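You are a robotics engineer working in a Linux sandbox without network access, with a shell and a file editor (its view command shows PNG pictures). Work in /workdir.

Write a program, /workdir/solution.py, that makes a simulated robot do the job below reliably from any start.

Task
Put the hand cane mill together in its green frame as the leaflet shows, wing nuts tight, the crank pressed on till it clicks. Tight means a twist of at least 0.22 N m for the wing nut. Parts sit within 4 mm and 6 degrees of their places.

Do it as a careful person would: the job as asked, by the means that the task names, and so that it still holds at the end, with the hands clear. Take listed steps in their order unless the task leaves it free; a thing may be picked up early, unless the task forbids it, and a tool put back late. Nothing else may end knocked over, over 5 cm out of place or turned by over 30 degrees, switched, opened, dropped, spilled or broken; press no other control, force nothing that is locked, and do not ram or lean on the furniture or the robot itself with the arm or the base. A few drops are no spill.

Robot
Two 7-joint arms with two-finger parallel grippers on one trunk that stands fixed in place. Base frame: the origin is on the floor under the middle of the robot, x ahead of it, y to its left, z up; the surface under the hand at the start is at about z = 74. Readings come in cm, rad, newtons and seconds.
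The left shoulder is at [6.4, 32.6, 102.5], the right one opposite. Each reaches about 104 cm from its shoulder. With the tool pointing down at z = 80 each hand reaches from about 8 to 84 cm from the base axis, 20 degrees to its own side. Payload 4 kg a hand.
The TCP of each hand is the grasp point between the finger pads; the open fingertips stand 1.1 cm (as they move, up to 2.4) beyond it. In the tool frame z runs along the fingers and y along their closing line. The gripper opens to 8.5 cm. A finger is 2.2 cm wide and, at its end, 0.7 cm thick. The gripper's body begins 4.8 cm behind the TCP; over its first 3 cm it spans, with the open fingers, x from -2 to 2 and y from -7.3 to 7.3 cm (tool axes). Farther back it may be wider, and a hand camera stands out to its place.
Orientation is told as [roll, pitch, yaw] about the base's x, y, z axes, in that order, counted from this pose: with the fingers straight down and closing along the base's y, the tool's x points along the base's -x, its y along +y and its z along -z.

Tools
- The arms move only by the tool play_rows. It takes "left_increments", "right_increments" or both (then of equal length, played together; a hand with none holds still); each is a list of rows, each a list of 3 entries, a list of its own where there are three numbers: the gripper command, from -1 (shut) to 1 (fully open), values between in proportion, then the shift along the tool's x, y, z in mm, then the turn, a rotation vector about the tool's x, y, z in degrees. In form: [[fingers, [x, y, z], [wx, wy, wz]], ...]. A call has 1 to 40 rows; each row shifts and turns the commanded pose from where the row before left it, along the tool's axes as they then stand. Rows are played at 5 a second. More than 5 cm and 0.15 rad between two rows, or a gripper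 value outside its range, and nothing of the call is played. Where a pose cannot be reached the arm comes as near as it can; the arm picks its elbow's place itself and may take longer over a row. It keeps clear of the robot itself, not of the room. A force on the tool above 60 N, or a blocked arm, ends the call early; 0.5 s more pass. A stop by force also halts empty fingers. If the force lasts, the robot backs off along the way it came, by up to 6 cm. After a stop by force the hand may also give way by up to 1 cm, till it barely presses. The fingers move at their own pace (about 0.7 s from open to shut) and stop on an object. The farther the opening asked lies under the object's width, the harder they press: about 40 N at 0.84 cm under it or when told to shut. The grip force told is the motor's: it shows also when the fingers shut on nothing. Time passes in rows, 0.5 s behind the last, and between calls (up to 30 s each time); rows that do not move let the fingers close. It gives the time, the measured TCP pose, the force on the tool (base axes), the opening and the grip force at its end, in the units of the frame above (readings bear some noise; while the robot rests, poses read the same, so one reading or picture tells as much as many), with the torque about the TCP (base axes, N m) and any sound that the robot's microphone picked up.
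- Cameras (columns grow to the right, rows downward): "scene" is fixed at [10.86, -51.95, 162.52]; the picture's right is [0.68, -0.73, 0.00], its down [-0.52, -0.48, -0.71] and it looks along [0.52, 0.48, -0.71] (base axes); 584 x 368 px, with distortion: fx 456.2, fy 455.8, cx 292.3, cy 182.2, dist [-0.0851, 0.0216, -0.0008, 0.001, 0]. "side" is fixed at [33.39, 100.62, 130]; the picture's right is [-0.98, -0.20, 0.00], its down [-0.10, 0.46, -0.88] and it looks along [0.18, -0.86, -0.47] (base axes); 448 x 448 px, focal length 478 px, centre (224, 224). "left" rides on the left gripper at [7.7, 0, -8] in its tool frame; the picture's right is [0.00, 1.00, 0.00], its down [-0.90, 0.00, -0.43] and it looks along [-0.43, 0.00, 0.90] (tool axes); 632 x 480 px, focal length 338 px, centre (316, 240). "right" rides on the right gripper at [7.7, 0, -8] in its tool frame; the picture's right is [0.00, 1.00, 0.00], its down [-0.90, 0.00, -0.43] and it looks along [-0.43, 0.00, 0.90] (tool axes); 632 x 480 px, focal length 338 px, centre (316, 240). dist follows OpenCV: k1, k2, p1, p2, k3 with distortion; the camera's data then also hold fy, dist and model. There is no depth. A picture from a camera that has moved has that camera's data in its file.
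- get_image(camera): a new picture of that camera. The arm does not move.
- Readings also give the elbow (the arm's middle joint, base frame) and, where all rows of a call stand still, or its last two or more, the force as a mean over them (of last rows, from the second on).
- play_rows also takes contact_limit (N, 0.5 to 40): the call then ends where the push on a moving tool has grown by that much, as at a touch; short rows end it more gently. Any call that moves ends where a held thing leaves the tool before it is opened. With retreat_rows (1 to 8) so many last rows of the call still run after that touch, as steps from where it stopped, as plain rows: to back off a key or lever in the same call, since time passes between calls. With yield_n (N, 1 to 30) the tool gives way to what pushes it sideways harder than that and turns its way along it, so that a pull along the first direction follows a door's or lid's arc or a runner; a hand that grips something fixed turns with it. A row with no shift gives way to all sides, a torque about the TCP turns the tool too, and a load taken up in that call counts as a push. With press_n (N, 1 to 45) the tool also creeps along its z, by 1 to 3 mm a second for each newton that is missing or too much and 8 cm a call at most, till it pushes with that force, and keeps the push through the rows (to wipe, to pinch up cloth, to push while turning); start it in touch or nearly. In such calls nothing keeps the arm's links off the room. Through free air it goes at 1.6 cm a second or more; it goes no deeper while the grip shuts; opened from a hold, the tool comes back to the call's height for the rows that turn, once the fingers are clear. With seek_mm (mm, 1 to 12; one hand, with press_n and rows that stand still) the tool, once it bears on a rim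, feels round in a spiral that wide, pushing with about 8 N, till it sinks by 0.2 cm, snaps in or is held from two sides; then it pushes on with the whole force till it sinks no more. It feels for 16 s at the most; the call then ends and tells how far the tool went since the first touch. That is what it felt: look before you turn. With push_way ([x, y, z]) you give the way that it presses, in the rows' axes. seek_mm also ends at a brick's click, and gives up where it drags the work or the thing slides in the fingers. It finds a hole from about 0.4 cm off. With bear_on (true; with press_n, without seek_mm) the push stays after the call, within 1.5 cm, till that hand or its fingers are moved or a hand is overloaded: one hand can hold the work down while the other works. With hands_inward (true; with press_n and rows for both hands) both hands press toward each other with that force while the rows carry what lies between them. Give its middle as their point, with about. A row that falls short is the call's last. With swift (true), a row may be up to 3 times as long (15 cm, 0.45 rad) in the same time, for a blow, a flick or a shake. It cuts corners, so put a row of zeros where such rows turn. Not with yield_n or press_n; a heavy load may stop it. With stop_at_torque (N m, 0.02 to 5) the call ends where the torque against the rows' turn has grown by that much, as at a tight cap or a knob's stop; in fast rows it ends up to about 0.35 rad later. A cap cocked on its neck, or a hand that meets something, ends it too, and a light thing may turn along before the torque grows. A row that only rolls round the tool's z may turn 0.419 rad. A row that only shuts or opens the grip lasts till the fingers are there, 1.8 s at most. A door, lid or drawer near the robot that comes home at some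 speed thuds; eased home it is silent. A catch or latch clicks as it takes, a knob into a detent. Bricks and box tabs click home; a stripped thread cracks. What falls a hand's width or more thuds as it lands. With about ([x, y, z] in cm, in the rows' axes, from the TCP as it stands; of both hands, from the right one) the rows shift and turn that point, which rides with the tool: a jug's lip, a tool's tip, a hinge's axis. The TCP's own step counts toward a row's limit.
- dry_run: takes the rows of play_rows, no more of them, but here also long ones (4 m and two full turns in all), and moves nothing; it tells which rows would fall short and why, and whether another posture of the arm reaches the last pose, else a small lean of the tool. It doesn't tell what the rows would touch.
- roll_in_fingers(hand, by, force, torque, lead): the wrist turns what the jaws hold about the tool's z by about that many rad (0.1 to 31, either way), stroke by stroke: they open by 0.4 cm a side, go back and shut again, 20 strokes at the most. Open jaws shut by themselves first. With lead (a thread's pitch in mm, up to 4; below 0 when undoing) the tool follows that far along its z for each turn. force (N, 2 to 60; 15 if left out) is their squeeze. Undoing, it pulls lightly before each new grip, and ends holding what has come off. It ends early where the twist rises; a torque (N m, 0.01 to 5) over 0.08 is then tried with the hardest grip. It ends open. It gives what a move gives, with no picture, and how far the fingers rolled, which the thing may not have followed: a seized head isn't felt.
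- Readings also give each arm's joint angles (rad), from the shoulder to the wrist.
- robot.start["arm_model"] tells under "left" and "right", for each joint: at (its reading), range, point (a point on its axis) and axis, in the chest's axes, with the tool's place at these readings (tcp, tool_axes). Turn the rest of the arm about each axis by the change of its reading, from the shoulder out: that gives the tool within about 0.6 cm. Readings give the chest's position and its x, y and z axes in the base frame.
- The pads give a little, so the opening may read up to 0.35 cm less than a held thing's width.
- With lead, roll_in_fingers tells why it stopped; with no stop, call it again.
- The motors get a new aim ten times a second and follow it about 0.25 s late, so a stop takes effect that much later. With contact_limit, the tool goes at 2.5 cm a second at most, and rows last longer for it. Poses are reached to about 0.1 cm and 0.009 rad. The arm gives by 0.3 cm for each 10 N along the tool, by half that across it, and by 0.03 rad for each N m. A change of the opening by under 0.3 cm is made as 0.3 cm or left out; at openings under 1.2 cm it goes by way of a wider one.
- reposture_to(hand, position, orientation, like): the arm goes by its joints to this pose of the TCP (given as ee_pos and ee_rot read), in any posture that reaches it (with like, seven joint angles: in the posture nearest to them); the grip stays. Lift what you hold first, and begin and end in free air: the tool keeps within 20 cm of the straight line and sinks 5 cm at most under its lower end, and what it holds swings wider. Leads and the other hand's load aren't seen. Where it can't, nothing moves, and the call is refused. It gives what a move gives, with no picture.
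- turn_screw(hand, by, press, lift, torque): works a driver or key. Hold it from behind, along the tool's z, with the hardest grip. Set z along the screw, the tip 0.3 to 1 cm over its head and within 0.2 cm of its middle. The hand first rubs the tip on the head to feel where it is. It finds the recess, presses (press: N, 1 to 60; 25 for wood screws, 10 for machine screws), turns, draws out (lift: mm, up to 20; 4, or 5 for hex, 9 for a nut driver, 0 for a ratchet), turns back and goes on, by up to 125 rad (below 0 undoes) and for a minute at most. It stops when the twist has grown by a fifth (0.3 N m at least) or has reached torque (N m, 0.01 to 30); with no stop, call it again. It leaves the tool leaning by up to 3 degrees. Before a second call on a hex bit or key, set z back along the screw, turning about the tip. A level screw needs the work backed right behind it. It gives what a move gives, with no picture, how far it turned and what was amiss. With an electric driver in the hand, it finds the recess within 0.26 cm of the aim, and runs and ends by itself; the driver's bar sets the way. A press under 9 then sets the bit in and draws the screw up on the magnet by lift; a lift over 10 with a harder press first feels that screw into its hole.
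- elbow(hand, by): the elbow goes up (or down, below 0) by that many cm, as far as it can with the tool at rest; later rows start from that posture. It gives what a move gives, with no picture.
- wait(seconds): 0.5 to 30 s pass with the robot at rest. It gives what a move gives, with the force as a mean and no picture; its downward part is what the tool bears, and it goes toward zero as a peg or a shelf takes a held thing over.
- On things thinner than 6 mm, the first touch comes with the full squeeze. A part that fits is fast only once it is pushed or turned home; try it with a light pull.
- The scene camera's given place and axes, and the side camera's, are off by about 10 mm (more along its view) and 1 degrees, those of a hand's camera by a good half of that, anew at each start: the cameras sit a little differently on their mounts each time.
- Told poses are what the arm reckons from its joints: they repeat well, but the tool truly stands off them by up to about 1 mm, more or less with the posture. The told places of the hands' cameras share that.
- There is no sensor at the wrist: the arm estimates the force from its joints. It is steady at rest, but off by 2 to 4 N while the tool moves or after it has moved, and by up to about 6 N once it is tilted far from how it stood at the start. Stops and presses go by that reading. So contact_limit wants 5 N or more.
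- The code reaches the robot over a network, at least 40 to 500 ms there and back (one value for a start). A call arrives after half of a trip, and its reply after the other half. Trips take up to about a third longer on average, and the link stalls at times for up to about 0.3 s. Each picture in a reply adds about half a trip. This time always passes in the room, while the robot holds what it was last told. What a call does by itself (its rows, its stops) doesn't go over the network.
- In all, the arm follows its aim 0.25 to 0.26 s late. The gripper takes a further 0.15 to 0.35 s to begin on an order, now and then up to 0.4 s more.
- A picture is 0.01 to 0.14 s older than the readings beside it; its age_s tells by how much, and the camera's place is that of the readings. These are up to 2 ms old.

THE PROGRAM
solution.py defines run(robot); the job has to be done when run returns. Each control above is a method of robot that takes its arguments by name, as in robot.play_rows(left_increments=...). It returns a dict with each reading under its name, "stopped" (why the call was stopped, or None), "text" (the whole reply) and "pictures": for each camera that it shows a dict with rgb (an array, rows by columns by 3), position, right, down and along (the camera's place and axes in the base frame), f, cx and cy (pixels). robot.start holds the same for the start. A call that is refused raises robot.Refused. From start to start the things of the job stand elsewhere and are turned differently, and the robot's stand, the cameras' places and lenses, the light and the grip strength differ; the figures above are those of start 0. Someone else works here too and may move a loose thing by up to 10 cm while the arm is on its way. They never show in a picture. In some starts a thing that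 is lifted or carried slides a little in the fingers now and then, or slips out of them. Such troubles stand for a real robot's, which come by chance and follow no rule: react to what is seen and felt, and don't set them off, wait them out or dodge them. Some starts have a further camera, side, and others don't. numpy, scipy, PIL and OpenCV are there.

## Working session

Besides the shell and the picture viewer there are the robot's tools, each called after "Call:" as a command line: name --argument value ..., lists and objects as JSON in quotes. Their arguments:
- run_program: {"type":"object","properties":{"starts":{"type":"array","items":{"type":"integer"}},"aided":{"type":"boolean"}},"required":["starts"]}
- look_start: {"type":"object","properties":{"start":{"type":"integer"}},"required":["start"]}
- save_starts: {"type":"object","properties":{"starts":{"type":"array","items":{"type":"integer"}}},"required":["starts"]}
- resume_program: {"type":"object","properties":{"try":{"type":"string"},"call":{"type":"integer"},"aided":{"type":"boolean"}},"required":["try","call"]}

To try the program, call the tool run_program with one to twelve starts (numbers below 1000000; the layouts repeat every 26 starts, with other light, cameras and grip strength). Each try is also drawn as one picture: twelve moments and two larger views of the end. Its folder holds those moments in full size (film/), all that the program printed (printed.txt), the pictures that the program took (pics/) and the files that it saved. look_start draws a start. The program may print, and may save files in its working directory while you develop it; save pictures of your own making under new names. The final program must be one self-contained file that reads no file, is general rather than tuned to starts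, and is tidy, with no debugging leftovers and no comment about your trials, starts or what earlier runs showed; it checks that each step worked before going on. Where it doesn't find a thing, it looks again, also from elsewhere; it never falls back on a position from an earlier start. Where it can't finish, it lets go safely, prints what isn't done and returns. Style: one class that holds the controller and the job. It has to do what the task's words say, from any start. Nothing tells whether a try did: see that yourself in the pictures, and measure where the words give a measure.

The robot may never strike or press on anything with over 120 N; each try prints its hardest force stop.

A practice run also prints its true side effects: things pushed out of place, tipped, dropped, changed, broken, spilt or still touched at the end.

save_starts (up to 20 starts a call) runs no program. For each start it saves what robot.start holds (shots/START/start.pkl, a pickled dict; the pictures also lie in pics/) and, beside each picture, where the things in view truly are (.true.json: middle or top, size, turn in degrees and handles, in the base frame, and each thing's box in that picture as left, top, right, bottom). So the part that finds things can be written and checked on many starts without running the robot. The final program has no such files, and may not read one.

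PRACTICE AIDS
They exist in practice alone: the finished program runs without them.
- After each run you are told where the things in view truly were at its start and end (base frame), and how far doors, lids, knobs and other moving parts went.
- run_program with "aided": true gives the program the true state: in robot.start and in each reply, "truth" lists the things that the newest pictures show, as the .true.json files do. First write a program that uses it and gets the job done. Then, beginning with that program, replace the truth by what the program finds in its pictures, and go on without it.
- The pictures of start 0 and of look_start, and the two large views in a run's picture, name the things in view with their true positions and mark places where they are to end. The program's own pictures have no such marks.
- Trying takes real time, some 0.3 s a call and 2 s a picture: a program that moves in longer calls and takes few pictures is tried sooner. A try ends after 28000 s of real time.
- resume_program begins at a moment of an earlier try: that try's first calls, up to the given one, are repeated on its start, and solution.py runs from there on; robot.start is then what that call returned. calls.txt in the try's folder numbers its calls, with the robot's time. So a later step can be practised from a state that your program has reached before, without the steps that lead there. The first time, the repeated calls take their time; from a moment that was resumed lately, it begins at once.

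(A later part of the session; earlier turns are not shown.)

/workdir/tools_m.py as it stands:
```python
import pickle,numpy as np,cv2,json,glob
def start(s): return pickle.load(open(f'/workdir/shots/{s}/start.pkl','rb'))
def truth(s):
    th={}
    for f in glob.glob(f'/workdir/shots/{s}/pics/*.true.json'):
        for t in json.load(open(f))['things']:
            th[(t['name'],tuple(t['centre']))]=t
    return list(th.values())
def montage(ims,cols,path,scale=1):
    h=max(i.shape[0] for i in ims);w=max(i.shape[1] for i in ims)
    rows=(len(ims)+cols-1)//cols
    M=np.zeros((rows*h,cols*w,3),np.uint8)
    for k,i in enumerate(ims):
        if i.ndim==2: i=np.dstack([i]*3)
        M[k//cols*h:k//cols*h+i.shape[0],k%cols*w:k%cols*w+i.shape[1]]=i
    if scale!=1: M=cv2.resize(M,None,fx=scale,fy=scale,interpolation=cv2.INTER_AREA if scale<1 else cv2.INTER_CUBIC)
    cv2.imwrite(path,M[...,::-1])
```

```bash
cd /workdir; cat exp/pm.py; cat exp/lib0.py exp/kin.py; cat tools_fit.py
```

```text
# parametric models for measuring
def m_frame(p):
    g=lambda k:p[k]
    S=[box((p['bx0'],p['bx1']),(-p['by'],p['by']),(0,p['bz']))]
    S+=both(1,box((p['rx0']-p['rw'],p['rx1']+p['rw']),(p['ry'],p['ry']+p['rw']),(p['bz'],p['rz'])))
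    S+=[box((p['rx0']-p['rw'],p['rx0']),(-p['ry'],p['ry']),(p['bz'],p['rz'])),box((p['rx1'],p['rx1']+p['rw']),(-p['ry'],p['ry']),(p['bz'],p['rz']))]
    ys=(p['y0'],p['y1'])
    S+=both(1,prism(1,ys,[(-p['fx'],p['bz']),(p['fx'],p['bz']),(p['x1'],p['kz']),(-p['x1'],p['kz'])]))
    post=np.vstack([box((p['x0'],p['x1']),ys,(p['kz'],p['cz'])),box((p['x0']+p['cx'],p['x1']-p['cx2']),(p['y0']+p['cy'],p['y1']-p['cy']),(p['top'],))])
    S+=both(1,*both(0,post))
    S+=both(1,prism(1,ys,[(-p['x1'],p['az0']),(-p['x1'],p['az']),(p['ax'],p['az']),(p['ax'],p['az1'])]))
    S+=both(1,rod(2,(p['px'],p['py']),(p['az'],p['pr']),(p['pz0'],p['pr']),(p['pz'],p['pr1']),sides=16))
    S+=[rod(2,(s*p['sx'],s*p['sy']),(p['top'],p['sr']),(p['sz'],p['sr']),sides=16) for s in (1,-1)]
    S+=[box((-p['hx'],p['hx']),(p['y1'],p['hy']),(p['hz0'],p['hz']))]
    S+=both(0,rod(2,(p['gx'],p['gy']),(p['hz'],p['gr']),(p['gz0'],p['gr']),(p['gz'],p['gr1']),sides=16))
    S+=both(1,*both(0,box((p['ur'],p['ux']),(p['uy0'],p['uy1']),(p['uz0'],p['uz']))),box((-p['ur'],p['ur']),(p['uy0'],p['uy1']),(p['uz0'],p['uz']-p['ur'])))
    S+=both(1,box((p['lx0'],p['lx1']),(p['by'],p['ly']),(0,p['lz'])))
    return S,[]
P_frame=dict(bx0=-9.2,bx1=6.8,by=8,bz=.8,rx0=-8,rx1=5.6,rw=.3,ry=4.5,rz=1.3,y0=4.9,y1=6.1,fx=5,x1=2.7,kz=7,x0=1.1,cz=16.1,cx=.15,cx2=.15,cy=.2,top=16.35,az0=7.2,az=9.9,ax=-6.8,az1=9.3,px=-4.1,py=5.5,pr=.35,pz0=11.2,pz=11.5,pr1=.15,sx=1.9,sy=5.5,sr=.29,sz=18.6,hx=3.2,hy=11.4,hz0=4.4,hz=5.0,gx=1.9,gy=10.1,gr=.35,gz0=6.4,gz=6.7,gr1=.15,ur=.6,ux=1.5,uy0=4.45,uy1=6.55,uz0=6.4,uz=8.05,lx0=-2.1,lx1=-.3,ly=10,lz=.4)
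def m_block(p,top):
    h=p['h'];arc=np.linspace(0,np.pi,7);xs=p['r']*np.cos(arc);zs=p['r']*np.sin(arc)-p['dz']
    zs=np.maximum(zs,0)
    S=[prism(1,(-p['t'],p['t']),[(xs[i],zs[i]),(xs[i+1],zs[i+1]),(xs[i+1],h-zs[i+1]*top),(xs[i],h-zs[i]*top)]) for i in range(6)]
    S+=both(0,box((p['r'],p['web']),(-p['t'],p['t']),(0,h)),*both(1,box((p['web'],p['w']),(p['g'],p['t']),(0,h))))
    return S,[]
P_tall=dict(h=4.7,r=.6,dz=0.0,t=1.05,web=1.05,w=1.5,g=.65); P_short=dict(P_tall,h=3.2)
def m_pan(p):
    c=p['c'];t=p['t']
    def ring(a,b,z): return np.array([(a,0,z),(a,b-c,z),(a-.3*c,b-.3*c,z),(a-c,b,z),(0,b,z)])
    lo,hi=ring(p['a0'],p['b0'],0),ring(p['a'],p['b'],p['h']);li,hh=ring(p['a0']-t,p['b0']-t,0),ring(p['a']-t,p['b']-t,p['h'])
    S=[np.vstack([r[i:i+2] for r in (lo,hi,li,hh)]) for i in range(4)]
    S=both(0,*both(1,*S))+[box((-p['a0']+.2,p['a0']-.2),(-p['b0']+.2,p['b0']-.2),(0,.1))]
    return S,[]
P_pan=dict(a=6.5,b=4.2,a0=6.45,b0=4.15,h=3.2,c=.6,t=.1)
def m_strainer(p):
    a,b,h=p['a'],p['b'],p['h'];t=p['t']
    S=[box((-a,a),(-b,b),(0,p['fl']))]+both(0,box((a-t,a),(-b,b),(0,h)),box((p['ta']-p['tt'],p['ta']),(-p['tw'],p['tw']),(h,p['th'])))+both(1,box((-a,a),(b-t,b),(0,h)),box((-p['fa'],p['fa']),(b,p['f']),(h-.1,h)))
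    return S,[]
P_strainer=dict(a=6.0,b=3.7,h=1.3,t=.1,fl=.1,ta=6.05,tt=.2,tw=1.5,th=2.8,fa=6.0,f=4.4)
def m_roller(p):
    S=[rod(1,(0,0),(-p['l'],p['r']),(p['l'],p['r']),sides=32),rod(1,(0,0),(p['e0'],p['s']),(p['e1'],p['s'])),rod(1,(0,0),(p['g0'],p['gr']),(p['g1'],p['gr']),sides=32)]
    if 'c0' in p: S+=[rod(1,(0,0),(p['c0'],p['cr']),(p['c1'],p['cr']))]
    return S,[]
P_sroll=dict(l=4.3,r=1.95,e0=-6.6,e1=8.6,s=.55,g0=7.3,g1=8.3,gr=2.3);P_lroll=dict(P_sroll,e0=-9.4,c0=-7.9,c1=-7.4,cr=.75)
def m_guard(p):
    w,t=p['w'],p['t']
    S=[box((-w,w),(p['b0'],p['b1']),(0,p['h']))]+both(0,box((w-t,w),(p['o'],p['b0']),(0,p['h'])))+[box((-w+t,w-t),(p['o'],p['b0']),(p['h']-t,p['h'])),
       box((-w,w),(p['b1'],p['f']),(0,p['fz'])),box((-p['ft'],p['ft']),(p['b1'],p['fy']),(p['f0'],p['f1']))]
    return S,both(0,circle(2,p['fz'],(p['hx'],p['hy']),p['hr'],16))
P_guard=dict(w=3.1,t=.25,b0=-.1,b1=.15,h=11.1,o=-2.15,f=2.15,fz=.4,ft=.25,fy=2.0,f0=7.3,f1=10.8,hx=1.9,hy=1.1,hr=.42)
def m_bridge(p):
    return [box((-p['a'],p['a']),(-p['b'],p['b']),(0,p['t'])),box((-p['ra'],p['ra']),(-p['rb'],p['rb']),(p['t'],p['h']))],[circle(2,p['t'],(s*p['hx'],s*p['hy']),p['hr'],16) for s in(1,-1)]
P_bridge=dict(a=2.7,b=6.6,t=.8,ra=.5,rb=2.2,h=2.6,hx=1.9,hy=5.5,hr=.42)
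def m_chute(p):
    return [box((p['s0'],p['s1']),(-p['b'],p['b']),(0,p['t'])),box((p['x0'],p['s0']),(-p['w1'],p['w1']),(0,p['t']))]+both(1,box((p['x0'],p['s1']),(p['w0'],p['w1']),(p['t'],p['h']))),both(1,circle(2,p['t'],(p['hx'],p['hy']),p['hr'],16))
P_chute=dict(s0=.35,s1=2.85,b=6.6,t=.2,x0=-2.85,w0=2.5,w1=2.7,h=2.1,hx=1.6,hy=5.5,hr=.45)
def m_nut(p):
    wing=prism(1,(-p['t'],p['t']),[(p['x%d'%i],p['z%d'%i]) for i in range(6)])
    return [rod(2,(0,0),(0,p['r0']),(p['h'],p['r1']))]+both(0,wing),[circle(2,0,(0,0),p['b0'],16),circle(2,p['h'],(0,0),p['b1'],16)]
P_nut=dict(r0=.85,r1=.6,h=1.15,t=.17,b0=.38,b1=.33,x0=.72,z0=.3,x1=1.3,z1=.7,x2=1.7,z2=1.6,x3=1.5,z3=2.1,x4=.95,z4=1.95,x5=.52,z5=1.05)
def m_crank(p):
    return [rod(1,(0,0),(p['h0'],p['hr']),(0,p['hr'])),box((0,p['L']),(p['a0'],p['a1']),(-p['aw'],p['aw'])),rod(1,(p['L'],0),(p['g0'],p['gr0']),(p['g0']+.4,p['gr']),(p['g1']-.4,p['gr']),(p['g1'],p['gr0']))],[circle(1,0,(0,0),p['b'])]
P_crank=dict(h0=-2.3,hr=1.1,L=8.5,a0=-2.3,a1=-1.7,aw=.65,g0=-8.6,g1=-1.6,gr0=.85,gr=1.2,b=.7)
import numpy as np, cv2, pickle, math
from scipy.spatial.transform import Rotation as Rot
R0=np.diag([-1.,1,-1])
def rpy(r,p,y): return Rot.from_euler('xyz',[r,p,y]).as_matrix()@R0
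def deg(r,p,y): return rpy(*np.radians([r,p,y]))
CAMP=np.array([7.7,0,-8.])
class B:
    def __init__(s,robot):
        s.r=robot; s.last=robot.start; s.grip={'left':1,'right':1}; s.shots=[]
    def pose(s,h): return np.array(s.last[h+'_ee_pos'],float), rpy(*s.last[h+'_ee_rot'])
    def rows(s,h,wps,v=4.0,w=0.14,g=None):
        p,R=s.pose(h); out=[]; g=s.grip[h] if g is None else g
        for p1,R1 in wps:
            p1=np.array(p1,float)
            rv=Rot.from_matrix(R.T@R1).as_rotvec()
            n=max(1,int(np.ceil(max(np.linalg.norm(p1-p)/v,np.linalg.norm(rv)/w))))
            dp=(p1-p)/n; dR=Rot.from_rotvec(rv/n).as_matrix()
            for i in range(n):
                out.append([g,(R.T@dp*10).tolist(),np.degrees(rv/n).tolist()]); R=R@dR
            p=p1
        return out
    def play(s,h,rows,**k):
        for i in range(0,len(rows),40):
            s.last=s.r.play_rows(**{h+'_increments':rows[i:i+40]},**k)
            if s.last['stopped']: print('STOP',s.last['stopped']); break
        return s.last
    def go(s,h,p,R=None,g=None,v=4.0,w=0.14,**k):
        if R is None: R=s.pose(h)[1]
        if g is not None: s.grip[h]=g
        s.play(h,s.rows(h,[(p,R)],v,w),**k)
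        p1,R1=s.pose(h)
        print(h,'go',np.round(p,2),'err',np.round(p1-p,2),np.round(np.degrees(Rot.from_matrix(R1@R.T).as_rotvec()),1),'q',s.last[h+'_joint angles'],'F',s.last[h+'_wrist_force'],'t',s.last['clock'])
    def snap(s,c,tag=''):
        o=s.r.get_image(camera=c); pic=o['pictures'][c]
        pic=dict(pic); pic['tag']=tag; pic['cam']=c
        if c in('left','right'): pic['pose']=s.pose(c); pic['q']=s.last[c+'_joint angles']
        s.shots.append(pic); return pic
    def save(s): pickle.dump(s.shots,open('shots.pkl','wb'))
CAMR=np.array([[0,1,0],[-0.902,0,-0.4318],[-0.4318,0,0.902]]).T
def view(target,dist,az,el,roll=0,off=0):
    """camera looks toward azimuth az, el degrees below level; 'down' of picture is up/forward"""
    a,e=np.radians([az,el])
    al=np.array([np.cos(e)*np.cos(a),np.cos(e)*np.sin(a),-np.sin(e)])
    rt=np.array([-np.sin(a),np.cos(a),0]); dn=np.cross(al,rt)
    C=np.array([rt,dn,al]).T@Rot.from_euler('z',roll,degrees=True).as_matrix()
    pos=np.array(target,float)-al*dist
    C=C@Rot.from_euler('x',-off,degrees=True).as_matrix()
    R=C@CAMR.T
    return pos-R@CAMP,R
def rz(a):
    a=np.asarray(a,float);c,s_=np.cos(a),np.sin(a);o=np.zeros_like(a)
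    return np.stack([np.stack([c,-s_,o],-1),np.stack([s_,c,o],-1),np.stack([o,o,o+1],-1)],-2)
def ry(a):
    a=np.asarray(a,float);c,s_=np.cos(a),np.sin(a);o=np.zeros_like(a)
    return np.stack([np.stack([c,o,s_],-1),np.stack([o,o+1,o],-1),np.stack([-s_,o,c],-1)],-2)
def wrap(a): return (np.asarray(a)+np.pi)%(2*np.pi)-np.pi
class Kin:
    def __init__(s,model,chest,axes):
        A=np.array(axes,float).T; c=np.array(chest,float)
        s.at=np.array(model['at']); s.lim=np.array(model['range'])
        s.pt=np.array(model['point'])@A.T+c
        ax=np.array(model['axis'])@A.T; s.ax=ax/np.linalg.norm(ax,axis=1)[:,None]
        s.tcp=A@np.array(model['tcp'])+c
        s.R=Rot.from_matrix(A@np.array(model['tool_axes']).T).as_matrix()
        p,R,P,X=s.fk(np.zeros(7))
        s.sg=np.sign(X[0,2]); s.S=np.r_[P[0,:2],P[1,2]]; s.l1=P[3,2]-P[1,2]; s.l2=P[5,2]-P[3,2]; s.l3=p[2]-P[5,2]; s.Rz=R
    def fk(s,q):
        R=np.eye(3);t=np.zeros(3);P=[];X=[]
        Rs=Rot.from_rotvec(s.ax*(np.array(q)-s.at)[:,None]).as_matrix()
        for i in range(7):
            P.append(R@s.pt[i]+t);X.append(R@s.ax[i])
            t=t+R@(s.pt[i]-Rs[i]@s.pt[i]);R=R@Rs[i]
        return R@s.tcp+t,R@s.R,np.array(P),np.array(X)
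    def ik(s,p,R,q,it=60):
        q=np.array(q,float)
        for _ in range(it):
            p0,R0_,P,X=s.fk(q)
            e=np.r_[(p-p0)/30,Rot.from_matrix(R@R0_.T).as_rotvec()]
            if np.abs(e).max()<1e-4: break
            J=np.r_[np.cross(X,p0-P).T/30,X.T]
            dq=J.T@np.linalg.solve(J@J.T+1e-3*np.eye(6),e)
            q=np.clip(q+dq*min(1,0.3/np.abs(dq).max()),s.lim[:,0],s.lim[:,1])
        return q,np.abs(e).max()
    def postures(s,p,R,sw=np.radians(np.arange(-80,81,10))):
        W=np.array(p)-s.l3*R[:,2]; d=W-s.S; L=np.linalg.norm(d); d=d/L
        if L>s.l1+s.l2-0.2 or L<15: return None
        a=(s.l1**2-s.l2**2+L*L)/(2*L); r=np.sqrt(s.l1**2-a*a)
        up=np.array([0,0,1.])-d*d[2]; up/=np.linalg.norm(up); sd=np.cross(d,up)*s.sg
        E=s.S+a*d+r*(np.cos(sw)[:,None]*up+np.sin(sw)[:,None]*sd)
        u=(E-s.S)/s.l1; f=(W-E)/s.l2
        a1=np.arctan2(u[:,1],u[:,0]); q2=np.arccos(u[:,2]); A=rz(a1)@ry(q2)
        f=np.einsum('nji,nj->ni',A,f); a3=np.arctan2(f[:,1],f[:,0]); q4=np.arccos(f[:,2].clip(-1,1)); A=A@rz(a3)@ry(q4)
        M=A.transpose(0,2,1)@R@s.Rz.T; out=[]
        for fl in (1,-1):
            a5=np.arctan2(fl*M[:,1,2],fl*M[:,0,2]); q6=fl*np.arccos(M[:,2,2].clip(-1,1))
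            N=(rz(a5)@ry(q6)).transpose(0,2,1)@M; a7=np.arctan2(N[:,1,0],N[:,0,0])
            out.append(np.stack([s.sg*a1,q2,-s.sg*a3,q4,-s.sg*a5,q6,-s.sg*a7],1))
        return np.concatenate(out),np.r_[sw,sw]
    def best(s,p,R,cur=None):
        o=s.postures(p,R)
        if o is None: return None
        Q,sw=o; m=np.minimum(Q-s.lim[:,0],s.lim[:,1]-Q); m[:,3]=1; m=m.min(1)
        sc=np.minimum(m,0.35)*6-np.abs(sw-0.2)*0.5
        if cur is not None: sc-=0.08*np.abs(Q-cur).sum(1)
        sc[m<0.02]=-99
        k=np.argmax(sc)
        return Q[k] if sc[k]>-99 else None
def goto(b,h,p,R):
    k=b.kin[h]; cur=np.array(b.last[h+'_joint angles']); q=k.best(p,R,cur)
    if q is None: print('unreachable',p); return False
    p0,Rc=b.pose(h); qq=cur; ok=True
    rv=Rot.from_matrix(Rc.T@R).as_rotvec()
    for t in np.linspace(0,1,12)[1:]:
        qq,e=k.ik(p0+(p-p0)*t,Rc@Rot.from_rotvec(rv*t).as_matrix(),qq)
        if e>2e-3: ok=False;break
    if ok: b.go(h,p,R)
    if not ok or np.linalg.norm(b.pose(h)[0]-p)>0.5:
        def hi(p,R):
            for back in range(0,40,2):
                d=k.S-p; d[2]=0; d/=np.linalg.norm(d); pp=p+d*back; pp[2]=max(p[2],106)
                if k.best(pp,R) is not None: return pp
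        p0,Rc=b.pose(h); b.go(h,hi(p0,Rc),Rc)
        ph=hi(np.array(p),R); qh=k.ik(ph,R,q)[0]
        try:
            b.last=b.r.reposture_to(hand=h,position=ph.tolist(),orientation=Rot.from_matrix(R@R0).as_euler('xyz').tolist(),like=qh.tolist())
            print('reposture',np.round(qh,2),b.last[h+'_joint angles'],b.last['clock'],b.last['stopped'])
        except b.r.Refused as e: print('refused',e); return False
        b.go(h,p,R)
    return True
def mk(robot):
    b=B(robot); st=robot.start
    b.kin={h:Kin(st['arm_model'][h],st['chest position'],st['chest axes']) for h in('left','right')}
    return b
import pickle,sys
for f in ('src/a_head.py','src/b_model.py','src/d_see.py','exp/pm.py'): exec(open('/workdir/'+f).read())
from tools_m import montage
np.set_printoptions(precision=3,suppress=True,linewidth=160)
V=pickle.load(open('/workdir/tmp/V.pkl','rb'))
_v={}
def view(i):
    if i not in _v: _v[i]=View(V[i]['rgb'],pose(V[i]['t'],V[i]['R']),338.5,(316,240))
    return _v[i]
def dark(v,px):
    ok=np.ones(len(px),bool); u,w=px[:,0],px[:,1]
    return ~((w>305)&((u<190)|(u>410)))
def draw(v,model,T,k=2,crop=True,size=None):
    s=Sight(v,model,T,[],3); px=s.start
    lo=np.maximum(px.min(0)-12,0).astype(int);hi=np.minimum(px.max(0)+12,v.size).astype(int)
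    if size: k=size/max(hi-lo)
    im=cv2.resize(v.rgb[lo[1]:hi[1],lo[0]:hi[0]],None,fx=k,fy=k,interpolation=cv2.INTER_CUBIC)
    m=s.misses(place(T,s.points),0.9)[1]
    for p,w in zip(px,m): cv2.circle(im,tuple(np.round((p-lo+.5)*k-.5).astype(int)),1,(0,255,255) if w>.4 else (255,0,0),-1)
    return im[::-1,::-1]
def fitshape(build,P,T,views,psig=(.1,.1,.03,.003,.003,.02),fixed=(),sig=0.25,reaches=(8,6,4,3,3,2),step=.25,vs=0.03):
    keys=[k for k in P if k not in fixed];P=dict(P);P0=dict(P);n=len(keys);xp=np.zeros(6);nv=len(views);xv=np.zeros((nv,3))
    for reach in reaches:
        M=Model(*build(P),step=step);D=[]
        for k in keys:
            S,O=build(dict(P,**{k:P[k]+1e-4}));D.append((np.vstack(S+O)-M.corners)/1e-4)
        D=np.array(D);Tc=T@twist(xp);ss=[]
        for j,i in enumerate(views):
            C=pose(xv[j])@inv(view(i).camera)@Tc;s=Sight(view(i),M,C,[],reach);e=M.ends[s.seen];sh=M.share[s.seen][None,:,None]
            d=D[:,e[:,0]]*(1-sh)+D[:,e[:,1]]*sh
            dp=np.concatenate([d,np.tile(np.eye(3)[:,None],(1,len(e),1)),np.cross(np.eye(3)[:,None],s.points[None])])@C[:3,:3].T
            dp=np.concatenate([dp,np.tile(np.eye(3)[:,None],(1,len(e),1))])
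            ss.append((s,place(C,s.points),dp,np.r_[np.arange(n+6),n+6+3*j+np.arange(3)]))
        x=np.zeros(n+6+3*nv);sg=np.r_[[sig]*n,psig,[vs]*3*nv];x0=np.r_[[P[k]-P0[k] for k in keys],xp,xv.ravel()]
        for spread in np.geomspace(.6*reach,.25*reach,6):
            H=np.diag(sg**-2.);g=(x+x0)/sg**2
            for s,p,dp,ix in ss:
                if not len(p): continue
                q=p+np.tensordot(x[ix],dp,1);m,w=s.misses(q,spread);J=np.einsum('knj,nj->nk',dp,s.slopes(q));w=w*dark(s.view,s.start)*s.length/(8*max(spread,.7)**2)
                H[np.ix_(ix,ix)]+=(J.T*w)@J;g[ix]+=(J.T*w)@m
            x-=np.linalg.solve(H,g)
        for k,d in zip(keys,x): P[k]+=d
        xp=xp+x[n:n+6];xv+=x[n+6:].reshape(-1,3)
    sd=np.sqrt(np.diag(np.linalg.inv(H)))
    print(' '.join('%s=%.2f%s'%(k,P[k],'?' if s>.04 else '') for k,s in zip(keys,sd)));Tc=T@twist(xp);print('pose',Tc[:3,3],np.degrees(xp[3:]))
    return P,Tc,Model(*build(P),step=step)
def show(M,T,views,size=440): return [draw(view(i),M,inv(view(i).camera)@T,size=size) for i in views]
```

```bash
cd /workdir; ls start0/pics shots/0 shots/0/pics; cat shots/0/pics/*scene*.true.json | head -c 5000; cat tools_m.py; python - <<'E'
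import pickle
P=pickle.load(open('tmp/frame.pkl','rb')); print(P)
P=pickle.load(open('tmp/parts.pkl','rb'))
for k,v in P.items(): print(k,{a:round(float(b),2) for a,b in v[0].items()},v[1][:3,3].round(2))
E
```

```text
shots/0:
pics
start.pkl

shots/0/pics:
000_left.json
000_left.png
000_left.true.json
000_right.json
000_right.png
000_right.true.json
000_scene.json
000_scene.png
000_scene.true.json
000_side.json
000_side.png
000_side.true.json

start0/pics:
000_left.json
000_left.png
000_right.json
000_right.png
000_scene.json
000_scene.png
000_side.json
000_side.png
{"time_s": 0.0, "things": [{"name": "juice pan", "centre": [69.0, 30.2, 75.6], "size": [8.4, 13.0, 3.2], "yaw": -62.0, "tilt": 0, "foot_top_z": [74.0, 77.2], "box": [200, 127, 242, 163]}, {"name": "pulp strainer", "centre": [63.7, 50.7, 75.4], "size": [8.8, 12.1, 2.8], "yaw": -47.0, "tilt": 0, "foot_top_z": [74.0, 76.8], "box": [147, 128, 173, 141]}, {"name": "short roller", "centre": [52.9, 31.6, 77.6], "size": [4.6, 4.6, 15.2], "yaw": -157.0, "tilt": 90, "foot_top_z": [75.1, 80.1], "box": [144, 156, 199, 179]}, {"name": "long roller", "centre": [46.0, 27.1, 77.6], "size": [4.6, 4.6, 18.0], "yaw": -157.0, "tilt": 90, "foot_top_z": [75.1, 80.1], "box": [127, 171, 193, 201]}, {"name": "tall bearing block", "centre": [44.8, 4.9, 76.3], "size": [2.1, 3.0, 4.7], "yaw": -50.0, "tilt": 0, "foot_top_z": [74.0, 78.7], "box": [208, 230, 222, 253]}, {"name": "short bearing block", "centre": [51.4, 2.9, 75.6], "size": [2.1, 3.0, 3.2], "yaw": -178.0, "tilt": 0, "foot_top_z": [74.0, 77.2], "box": [233, 222, 249, 241]}, {"name": "tall bearing block", "centre": [68.4, -9.4, 76.3], "size": [2.1, 3.0, 4.7], "yaw": -86.0, "tilt": 0, "foot_top_z": [74.0, 78.7], "box": [318, 205, 334, 228]}, {"name": "short bearing block", "centre":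 [77.4, -39.2, 75.6], "size": [2.1, 3.0, 3.2], "yaw": 34.0, "tilt": 0, "foot_top_z": [74.0, 77.2], "box": [443, 255, 460, 271]}, {"name": "gear guard", "centre": [83.6, -30.3, 79.5], "size": [4.3, 6.2, 11.1], "yaw": -138.0, "tilt": 0, "foot_top_z": [74.0, 85.1], "box": [416, 196, 455, 238]}, {"name": "top bridge", "centre": [50.4, -11.4, 75.3], "size": [13.2, 5.4, 2.6], "yaw": 53.0, "tilt": 0, "foot_top_z": [74.0, 76.6], "box": [266, 245, 299, 300]}, {"name": "feed chute", "centre": [87.5, -20.9, 75.0], "size": [13.2, 5.7, 2.1], "yaw": 174.0, "tilt": 0, "foot_top_z": [74.0, 76.1], "box": [391, 186, 430, 223]}, {"name": "wing nut", "centre": [68.8, -36.8, 74.6], "size": [3.4, 1.7, 2.1], "yaw": -76.0, "tilt": 100, "foot_top_z": [73.3, 76.0], "box": [413, 277, 429, 290]}, {"name": "wing nut", "centre": [55.9, -27.5, 74.6], "size": [3.4, 1.7, 2.1], "yaw": 33.0, "tilt": 100, "foot_top_z": [73.3, 76.0], "box": [347, 291, 358, 304]}, {"name": "mill crank", "centre": [72.0, -28.1, 75.2], "size": [10.9, 2.4, 8.6], "yaw": 1.0, "tilt": 90, "foot_top_z": [74.0, 76.4], "box": [369, 232, 425, 264]}, {"name": "roller rest", "centre": [49.4, 29.2, 75.9], "size": [14.0, 13.6, 3.8], "yaw": -67.0, "tilt": 0, "foot_top_z": [74.0, 77.8], "box": [134, 159, 205, 212]}]}import pickle,numpy as np,cv2,json,glob
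def start(s): return pickle.load(open(f'/workdir/shots/{s}/start.pkl','rb'))
def truth(s):
    th={}
    for f in glob.glob(f'/workdir/shots/{s}/pics/*.true.json'):
        for t in json.load(open(f))['things']:
            th[(t['name'],tuple(t['centre']))]=t
    return list(th.values())
def montage(ims,cols,path,scale=1):
    h=max(i.shape[0] for i in ims);w=max(i.shape[1] for i in ims)
    rows=(len(ims)+cols-1)//cols
    M=np.zeros((rows*h,cols*w,3),np.uint8)
    for k,i in enumerate(ims):
        if i.ndim==2: i=np.dstack([i]*3)
        M[k//cols*h:k//cols*h+i.shape[0],k%cols*w:k%cols*w+i.shape[1]]=i
    if scale!=1: M=cv2.resize(M,None,fx=scale,fy=scale,interpolation=cv2.INTER_AREA if scale<1 else cv2.INTER_CUBIC)
    cv2.imwrite(path,M[...,::-1])
({'bx0': np.float64(-9.181576969479208), 'bx1': np.float64(6.7483749686046375), 'by': np.float64(7.945788797769298), 'bz': np.float64(0.8966523965633899), 'rx0': np.float64(-7.808280745475765), 'rx1': np.float64(5.3894928633672885), 'rw': np.float64(0.39278809570557593), 'ry': np.float64(4.308949587711236), 'rz': np.float64(1.4372294462792161), 'y0': np.float64(5.0038359729240005), 'y1': np.float64(6.199862503384635), 'fx': np.float64(5.000851976683142), 'x1': np.float64(2.6958325274685637), 'kz': np.float64(6.709640236985946), 'x0': np.float64(1.10414991570551), 'cz': np.float64(16.098155052441623), 'cx': np.float64(0.1914236860015789), 'cx2': np.float64(-0.003838807469893685), 'cy': np.float64(0.18774698822206506), 'top': np.float64(16.415075926799926), 'az0': np.float64(7.125024491058421), 'az': np.float64(9.909890507862787), 'ax': np.float64(-6.798626951693638), 'az1': np.float64(9.314104645117526), 'px': np.float64(-4.199708003003425), 'py': np.float64(5.600622173029791), 'pr': np.float64(0.35431240155088545), 'pz0':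 np.float64(11.279800356123642), 'pz': np.float64(11.523255789077174), 'pr1': np.float64(0.19037231651851555), 'sx': np.float64(1.9022759385845396), 'sy': np.float64(5.601018635618782), 'sr': np.float64(0.28500485883461024), 'sz': np.float64(18.54657713877383), 'hx': np.float64(3.2777775517766017), 'hy': np.float64(11.372292389076375), 'hz0': np.float64(4.381418918056242), 'hz': np.float64(5.042282685887461), 'gx': np.float64(1.8984560397067365), 'gy': np.float64(10.212373809668488), 'gr': np.float64(0.33923708089014976), 'gz0': np.float64(6.688821173067646), 'gz': np.float64(6.925271564147843), 'gr1': np.float64(0.19061738284759103), 'ur': np.float64(0.6254575581864542), 'ux': np.float64(1.5128370489513436), 'uy0': np.float64(4.544641487911807), 'uy1': np.float64(6.660708687807028), 'uz0': np.float64(6.709553605466263), 'uz': np.float64(8.4256424747533), 'lx0': np.float64(-1.2092840175714001), 'lx1': np.float64(1.2023093149914392), 'ly': np.float64(10.18690199269811), 'lz': np.float64(0.4588655160940738)}, array([[ 9.99999782e-01, -6.59212718e-04,  4.41604949e-05,
         6.39906068e+01],
       [ 6.59163633e-04,  9.99999175e-01,  1.10246675e-03,
         1.10994168e-02],
       [-4.48872186e-05, -1.10243740e-03,  9.99999391e-01,
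         7.40283326e+01],
       [ 0.00000000e+00,  0.00000000e+00,  0.00000000e+00,
         1.00000000e+00]]))
pan {'a': 6.38, 'b': 4.09, 'a0': 6.38, 'b0': 4.07, 'h': 3.12, 'c': 0.05, 't': 0.0} [71.88 26.97 73.98]
strainer {'a': 6.06, 'b': 3.63, 'h': 1.03, 't': 0.0, 'fl': 0.0, 'ta': 6.04, 'tt': 0.14, 'tw': 1.4, 'th': 2.66, 'fa': 6.02, 'f': 4.45} [68.06 41.83 73.99]
tall {'h': 4.66, 'r': 0.62, 'dz': -0.01, 't': 1.05, 'web': 1.06, 'w': 1.5, 'g': 0.66} [ 50.82 -50.58  73.97]
short {'h': 3.23, 'r': 0.69, 'dz': 0.07, 't': 1.05, 'web': 1.06, 'w': 1.5, 'g': 0.65} [ 55.23 -16.86  73.98]
guard {'w': 3.08, 't': 0.27, 'b0': -0.29, 'b1': 0.04, 'h': 11.03, 'o': -2.08, 'f': 2.17, 'fz': 0.44, 'ft': 0.21, 'fy': 1.97, 'f0': 7.21, 'f1': 10.99, 'hx': 1.89, 'hy': 1.19, 'hr': 0.42} [ 79.07 -46.14  73.98]
bridge {'a': 2.68, 'b': 6.59, 't': 0.78, 'ra': 0.53, 'rb': 2.12, 'h': 2.45, 'hx': 1.89, 'hy': 5.6, 'hr': 0.38} [ 87.92 -22.65  73.99]
chute {'s0': 0.3, 's1': 2.86, 'b': 6.59, 't': 0.02, 'x0': -2.81, 'w0': 2.75, 'w1': 2.97, 'h': 1.85, 'hx': 1.58, 'hy': 5.62, 'hr': 0.45} [ 57.46 -25.79  74.1 ]
sroll {'l': 4.42, 'r': 2.06, 'e0': -6.78, 'e1': 8.42, 's': 0.59, 'g0': 7.21, 'g1': 8.23, 'gr': 2.56} [58.76 21.99 77.53]
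lroll {'l': 4.43, 'r': 2.02, 'e0': -9.51, 'e1': 8.43, 's': 0.59, 'g0': 7.23, 'g1': 8.22, 'gr': 2.54, 'c0': -7.8, 'c1': -7.8, 'cr': 0.88} [50.9  19.64 77.55]
crank {'h0': -2.41, 'hr': 1.2, 'L': 8.51, 'a0': -2.34, 'a1': -1.75, 'aw': 0.66, 'g0': -8.6, 'g1': -1.6, 'gr0': 0.89, 'gr': 1.17, 'b': 0.76} [ 57.31 -36.57  75.13]
nut {'r0': 0.85, 'r1': 0.63, 'h': 1.12, 't': -0.0, 'b0': 0.42, 'b1': 0.34, 'x0': 0.81, 'z0': 0.24, 'x1': 1.32, 'z1': 0.6, 'x2': 1.7, 'z2': 1.52, 'x3': 1.5, 'z3': 2.12, 'x4': 0.92, 'z4': 2.02, 'x5': 0.53, 'z5': 1.09} [41.48 -7.53 74.76]
```

View /workdir/start0/pics/000_scene.png

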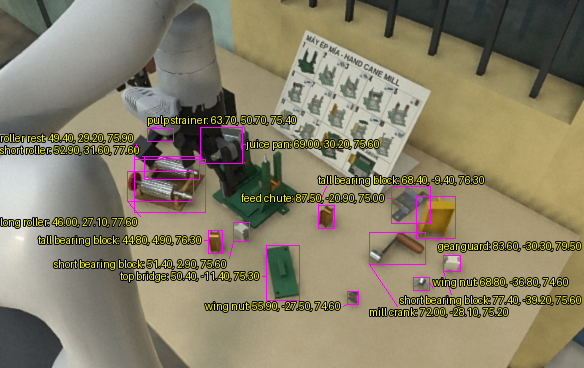

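```bash
cd /workdir; python - <<'E'
import pickle,numpy as np
from tools_m import montage
V=pickle.load(open('tmp/V.pkl','rb'))
montage([V[i]['rgb'][::-1,::-1] for i in range(0,40)],8,'tmp/a.png',0.36)
E
cat tools_r.py; ls runs/004_start0 runs/004_start0/*; head -c 3000 runs/004_start0/printed.txt
```

```text
import numpy as np,cv2,pickle
from tools_m import montage
from scipy.spatial.transform import Rotation as Rot
V=pickle.load(open('/workdir/tmp/V.pkl','rb'))
def proj(v,P):
    c=(P-v['t'])@v['R']; return c[...,:2]/c[...,2:]*338.5+[315.5,239.5]
def rect(v,o,ax,ay,xr,yr,k=40,step=1):
    xs=np.arange(xr[0],xr[1],1/k);ys=np.arange(yr[1],yr[0],-1/k)
    P=np.array(o,float)+xs[None,:,None]*np.array(ax)+ys[:,None,None]*np.array(ay)
    uv=proj(v,P).astype(np.float32); im=cv2.remap(v['rgb'],uv[...,0],uv[...,1],cv2.INTER_CUBIC)
    im=(255*(im/255.)**0.7).astype(np.uint8); g=im.copy()
    for x in np.arange(np.ceil(xr[0]/step)*step,xr[1],step):
        u=int(round((x-xr[0])*k)); cv2.line(g,(u,0),(u,2000),(0,0,255),1); cv2.putText(im,'%g'%x,(u+2,12),0,0.4,(255,0,0),1); cv2.putText(g,'%g'%x,(u+2,12),0,0.4,(255,0,0),1)
    for y in np.arange(np.ceil(yr[0]/step)*step,yr[1],step):
        u=int(round((yr[1]-y)*k)); cv2.line(g,(0,u),(2000,u),(0,0,255),1); cv2.putText(im,'%g'%y,(2,u-2),0,0.4,(255,0,0),1);cv2.putText(g,'%g'%y,(2,u-2),0,0.4,(255,0,0),1)
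    return cv2.addWeighted(im,0.7,g,0.3,0)
def tri(obs):
    A=np.zeros((3,3));b=np.zeros(3);rs=[]
    for i,(u,w) in obs:
        v=V[i];d=v['R']@[(631-u-315.5)/338.5,(479-w-239.5)/338.5,1];d/=np.linalg.norm(d);rs.append((v['t'],d))
        M=np.eye(3)-np.outer(d,d);A+=M;b+=M@v['t']
    p=np.linalg.solve(A,b); return np.round(p,2),[round(float(np.linalg.norm(np.cross(p-o,d))),2) for o,d in rs]
runs/004_start0/calls.txt
runs/004_start0/film.png
runs/004_start0/printed.txt
runs/004_start0/shots.pkl
runs/004_start0/solution.py

runs/004_start0:
calls.txt
film
film.png
pics
printed.txt
shots.pkl
solution.py

runs/004_start0/film:
00_0s.png
01_0s.png
02_7s.png
03_7s.png
04_7s.png
05_12s.png
06_12s.png
07_18s.png
08_18s.png
09_18s.png
10_19s.png
11_19s.png

runs/004_start0/pics:
000_left.json
000_left.png
000_right.json
000_right.png
000_scene.json
000_scene.png
000_side.json
000_side.png
001_right.json
001_right.png
006_right.json
006_right.png
008_right.json
008_right.png
010_right.json
010_right.png
013_right.json
013_right.png
015_right.json
015_right.png
017_right.json
017_right.png
clock: 0.0
left_ee_pos: [46.27, 28.52, 106.41]
left_ee_rot: [0.0, -0.002, 0.002]
left_wrist_force: [0.0, 0.0, 0.0]
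left_wrist_torque: [0.0, 0.0, 0.0]
left_gripper_width: 8.5
left_grip_force: 0.1
left_joint angles: [2.354, -0.808, 1.363, 1.56, 0.799, 1.726, 2.218]
left_elbow: [27.91, 53.51, 131.99]
right_ee_pos: [35.82, -11.51, 116.47]
right_ee_rot: [-0.003, 0.0, 0.002]
right_wrist_force: [0.0, 0.0, 0.0]
right_wrist_torque: [0.0, 0.0, 0.0]
right_gripper_width: 8.5
right_grip_force: 0.0
right_joint angles: [0.623, 0.133, 0.0, 1.337, 0.002, 1.676, 2.52]
right_elbow: [10.8, -30.21, 144.21]
chest position: [-0.0, 0.0, 102.46]
chest axes: [[1.0, 0.0004, 0.0], [-0.0004, 1.0, 0.0], [0.0, 0.0, 1.0]]
{'stopped': None, 'text': 'taken', 'taken': '', 'truth': [{'name': 'juice pan', 'centre': [69.0, 30.2, 75.6], 'size': [8.4, 13.0, 3.2], 'yaw': -62.0, 'tilt': 0, 'foot_top_z': [74.0, 77.2]}, {'name': 'pulp strainer', 'centre': [63.7, 50.7, 75.4], 'size': [8.8, 12.1, 2.8], 'yaw': -47.0, 'tilt': 0, 'foot_top_z': [74.0, 76.8]}, {'name': 'short roller', 'centre': [52.9, 31.6, 77.6], 'size': [4.6, 4.6, 15.2], 'yaw': -157.0, 'tilt': 90, 'foot_top_z': [75.1, 80.1]}, {'name': 'long roller', 'centre': [46.0, 27.1, 77.6], 'size': [4.6, 4.6, 18.0], 'yaw': -157.0, 'tilt': 90, 'foot_top_z': [75.1, 80.1]}, {'name': 'tall bearing block', 'centre': [44.8, 4.9, 76.3], 'size': [2.1, 3.0, 4.7], 'yaw': -50.0, 'tilt': 0, 'foot_top_z': [74.0, 78.7]}, {'name': 'short bearing block', 'centre': [51.4, 2.9, 75.6], 'size': [2.1, 3.0, 3.2], 'yaw': -178.0, 'tilt': 0, 'foot_top_z': [74.0, 77.2]}, {'name': 'tall bearing block', 'centre': [68.4, -9.4, 76.3], 'size': [2.1, 3.0, 4.7], 'yaw': -86.0, 'tilt': 0, 'foot_top_z': [74.0, 78.7]}, {'name': 'short bearing block', 'centre': [77.4, -39.2, 75.6], 'size': [2.1, 3.0, 3.2], 'yaw': 34.0, 'tilt': 0, 'foot_top_z': [74.0, 77.2]}, {'name': 'gear guard', 'centre': [83.6, -30.3, 79.5], 'size':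 [4.3, 6.2, 11.1], 'yaw': -138.0, 'tilt': 0, 'foot_top_z': [74.0, 85.1]}, {'name': 'top bridge', 'centre': [50.4, -11.4, 75.3], 'size': [13.2, 5.4, 2.6], 'yaw': 53.0, 'tilt': 0, 'foot_top_z': [74.0, 76.6]}, {'name': 'feed chute', 'centre': [87.5, -20.9, 75.0], 'size': [13.2, 5.7, 2.1], 'yaw': 174.0, 'tilt': 0, 'foot_top_z': [74.0, 76.1]}, {'name': 'wing nut', 'centre': [68.8, -36.8, 74.6], 'size': [3.4, 1.7, 2.1], 'yaw': -76.0, 'tilt': 100, 'foot_top_z': [73.3, 76.0]}, {'name': 'wing nut', 'centre': [55.9, -27.5, 74.6], 'size': [3.4, 1.7, 2.1], 'yaw': 33.0, 'tilt': 100, 'foot_top_z': [73.3, 76.0]}, {'name': 'mill crank', 'centre': [72.0, -28.1, 75.2], 'size': [10.9, 2.4, 8.6], 'yaw': 1.0, 'tilt': 90, 'foot_top_z': [74.0, 76.4]}, {'name': 'roller rest', 'centre': [49.4, 29.2, 75.9], 'size': [14.0, 13.6, 3.8], 'yaw': -67.0, 'tilt': 0, 'foot_top_z': [74.0, 77.8]}], 'pictures': ['right']}
left go [ 42  42 110] err [-0.03  0.07 -0.01] [-0.1 -0.1  0.1] q [1.951, -0.808, 1.197, 1.56, 0.773, 1.841, 2.503] F [0.9, -0.3, -0.7] t 1.8
right go [ 55  -5 112] err [-0.01  0.05 
```

View /workdir/tmp/a.png

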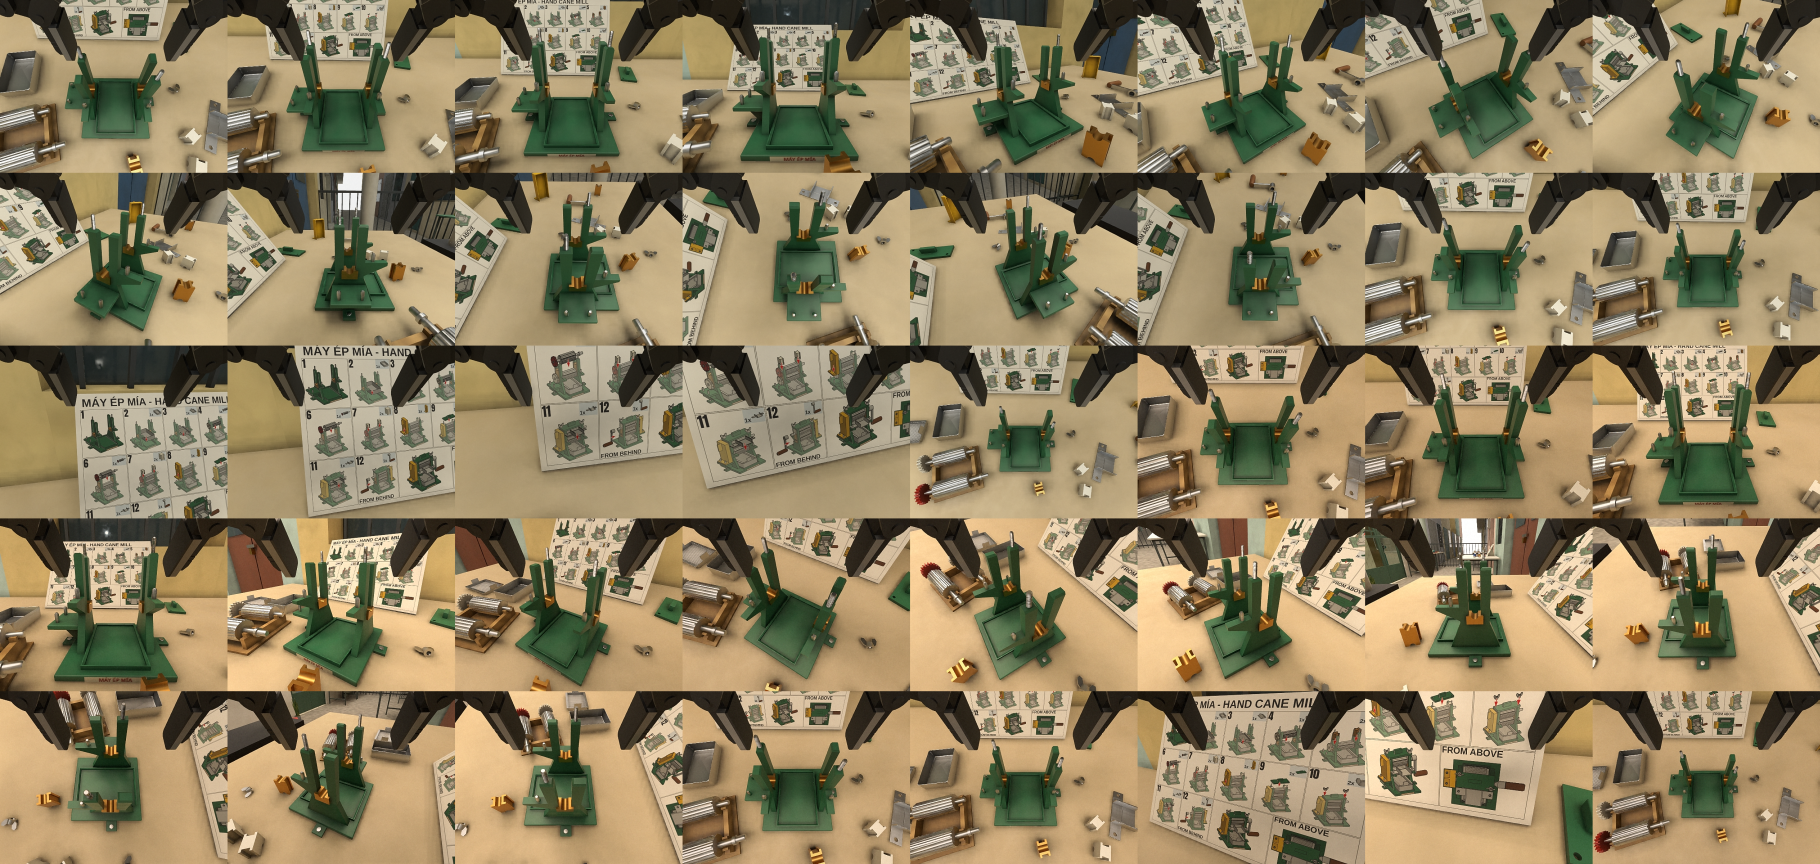

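```bash
cd /workdir; python - <<'E'
import pickle,numpy as np
from tools_m import montage
V=pickle.load(open('tmp/V.pkl','rb'))
montage([V[i]['rgb'][::-1,::-1] for i in (19,37,38,17)],2,'tmp/a.png',1.4)
E
```

```text
(no output)
```

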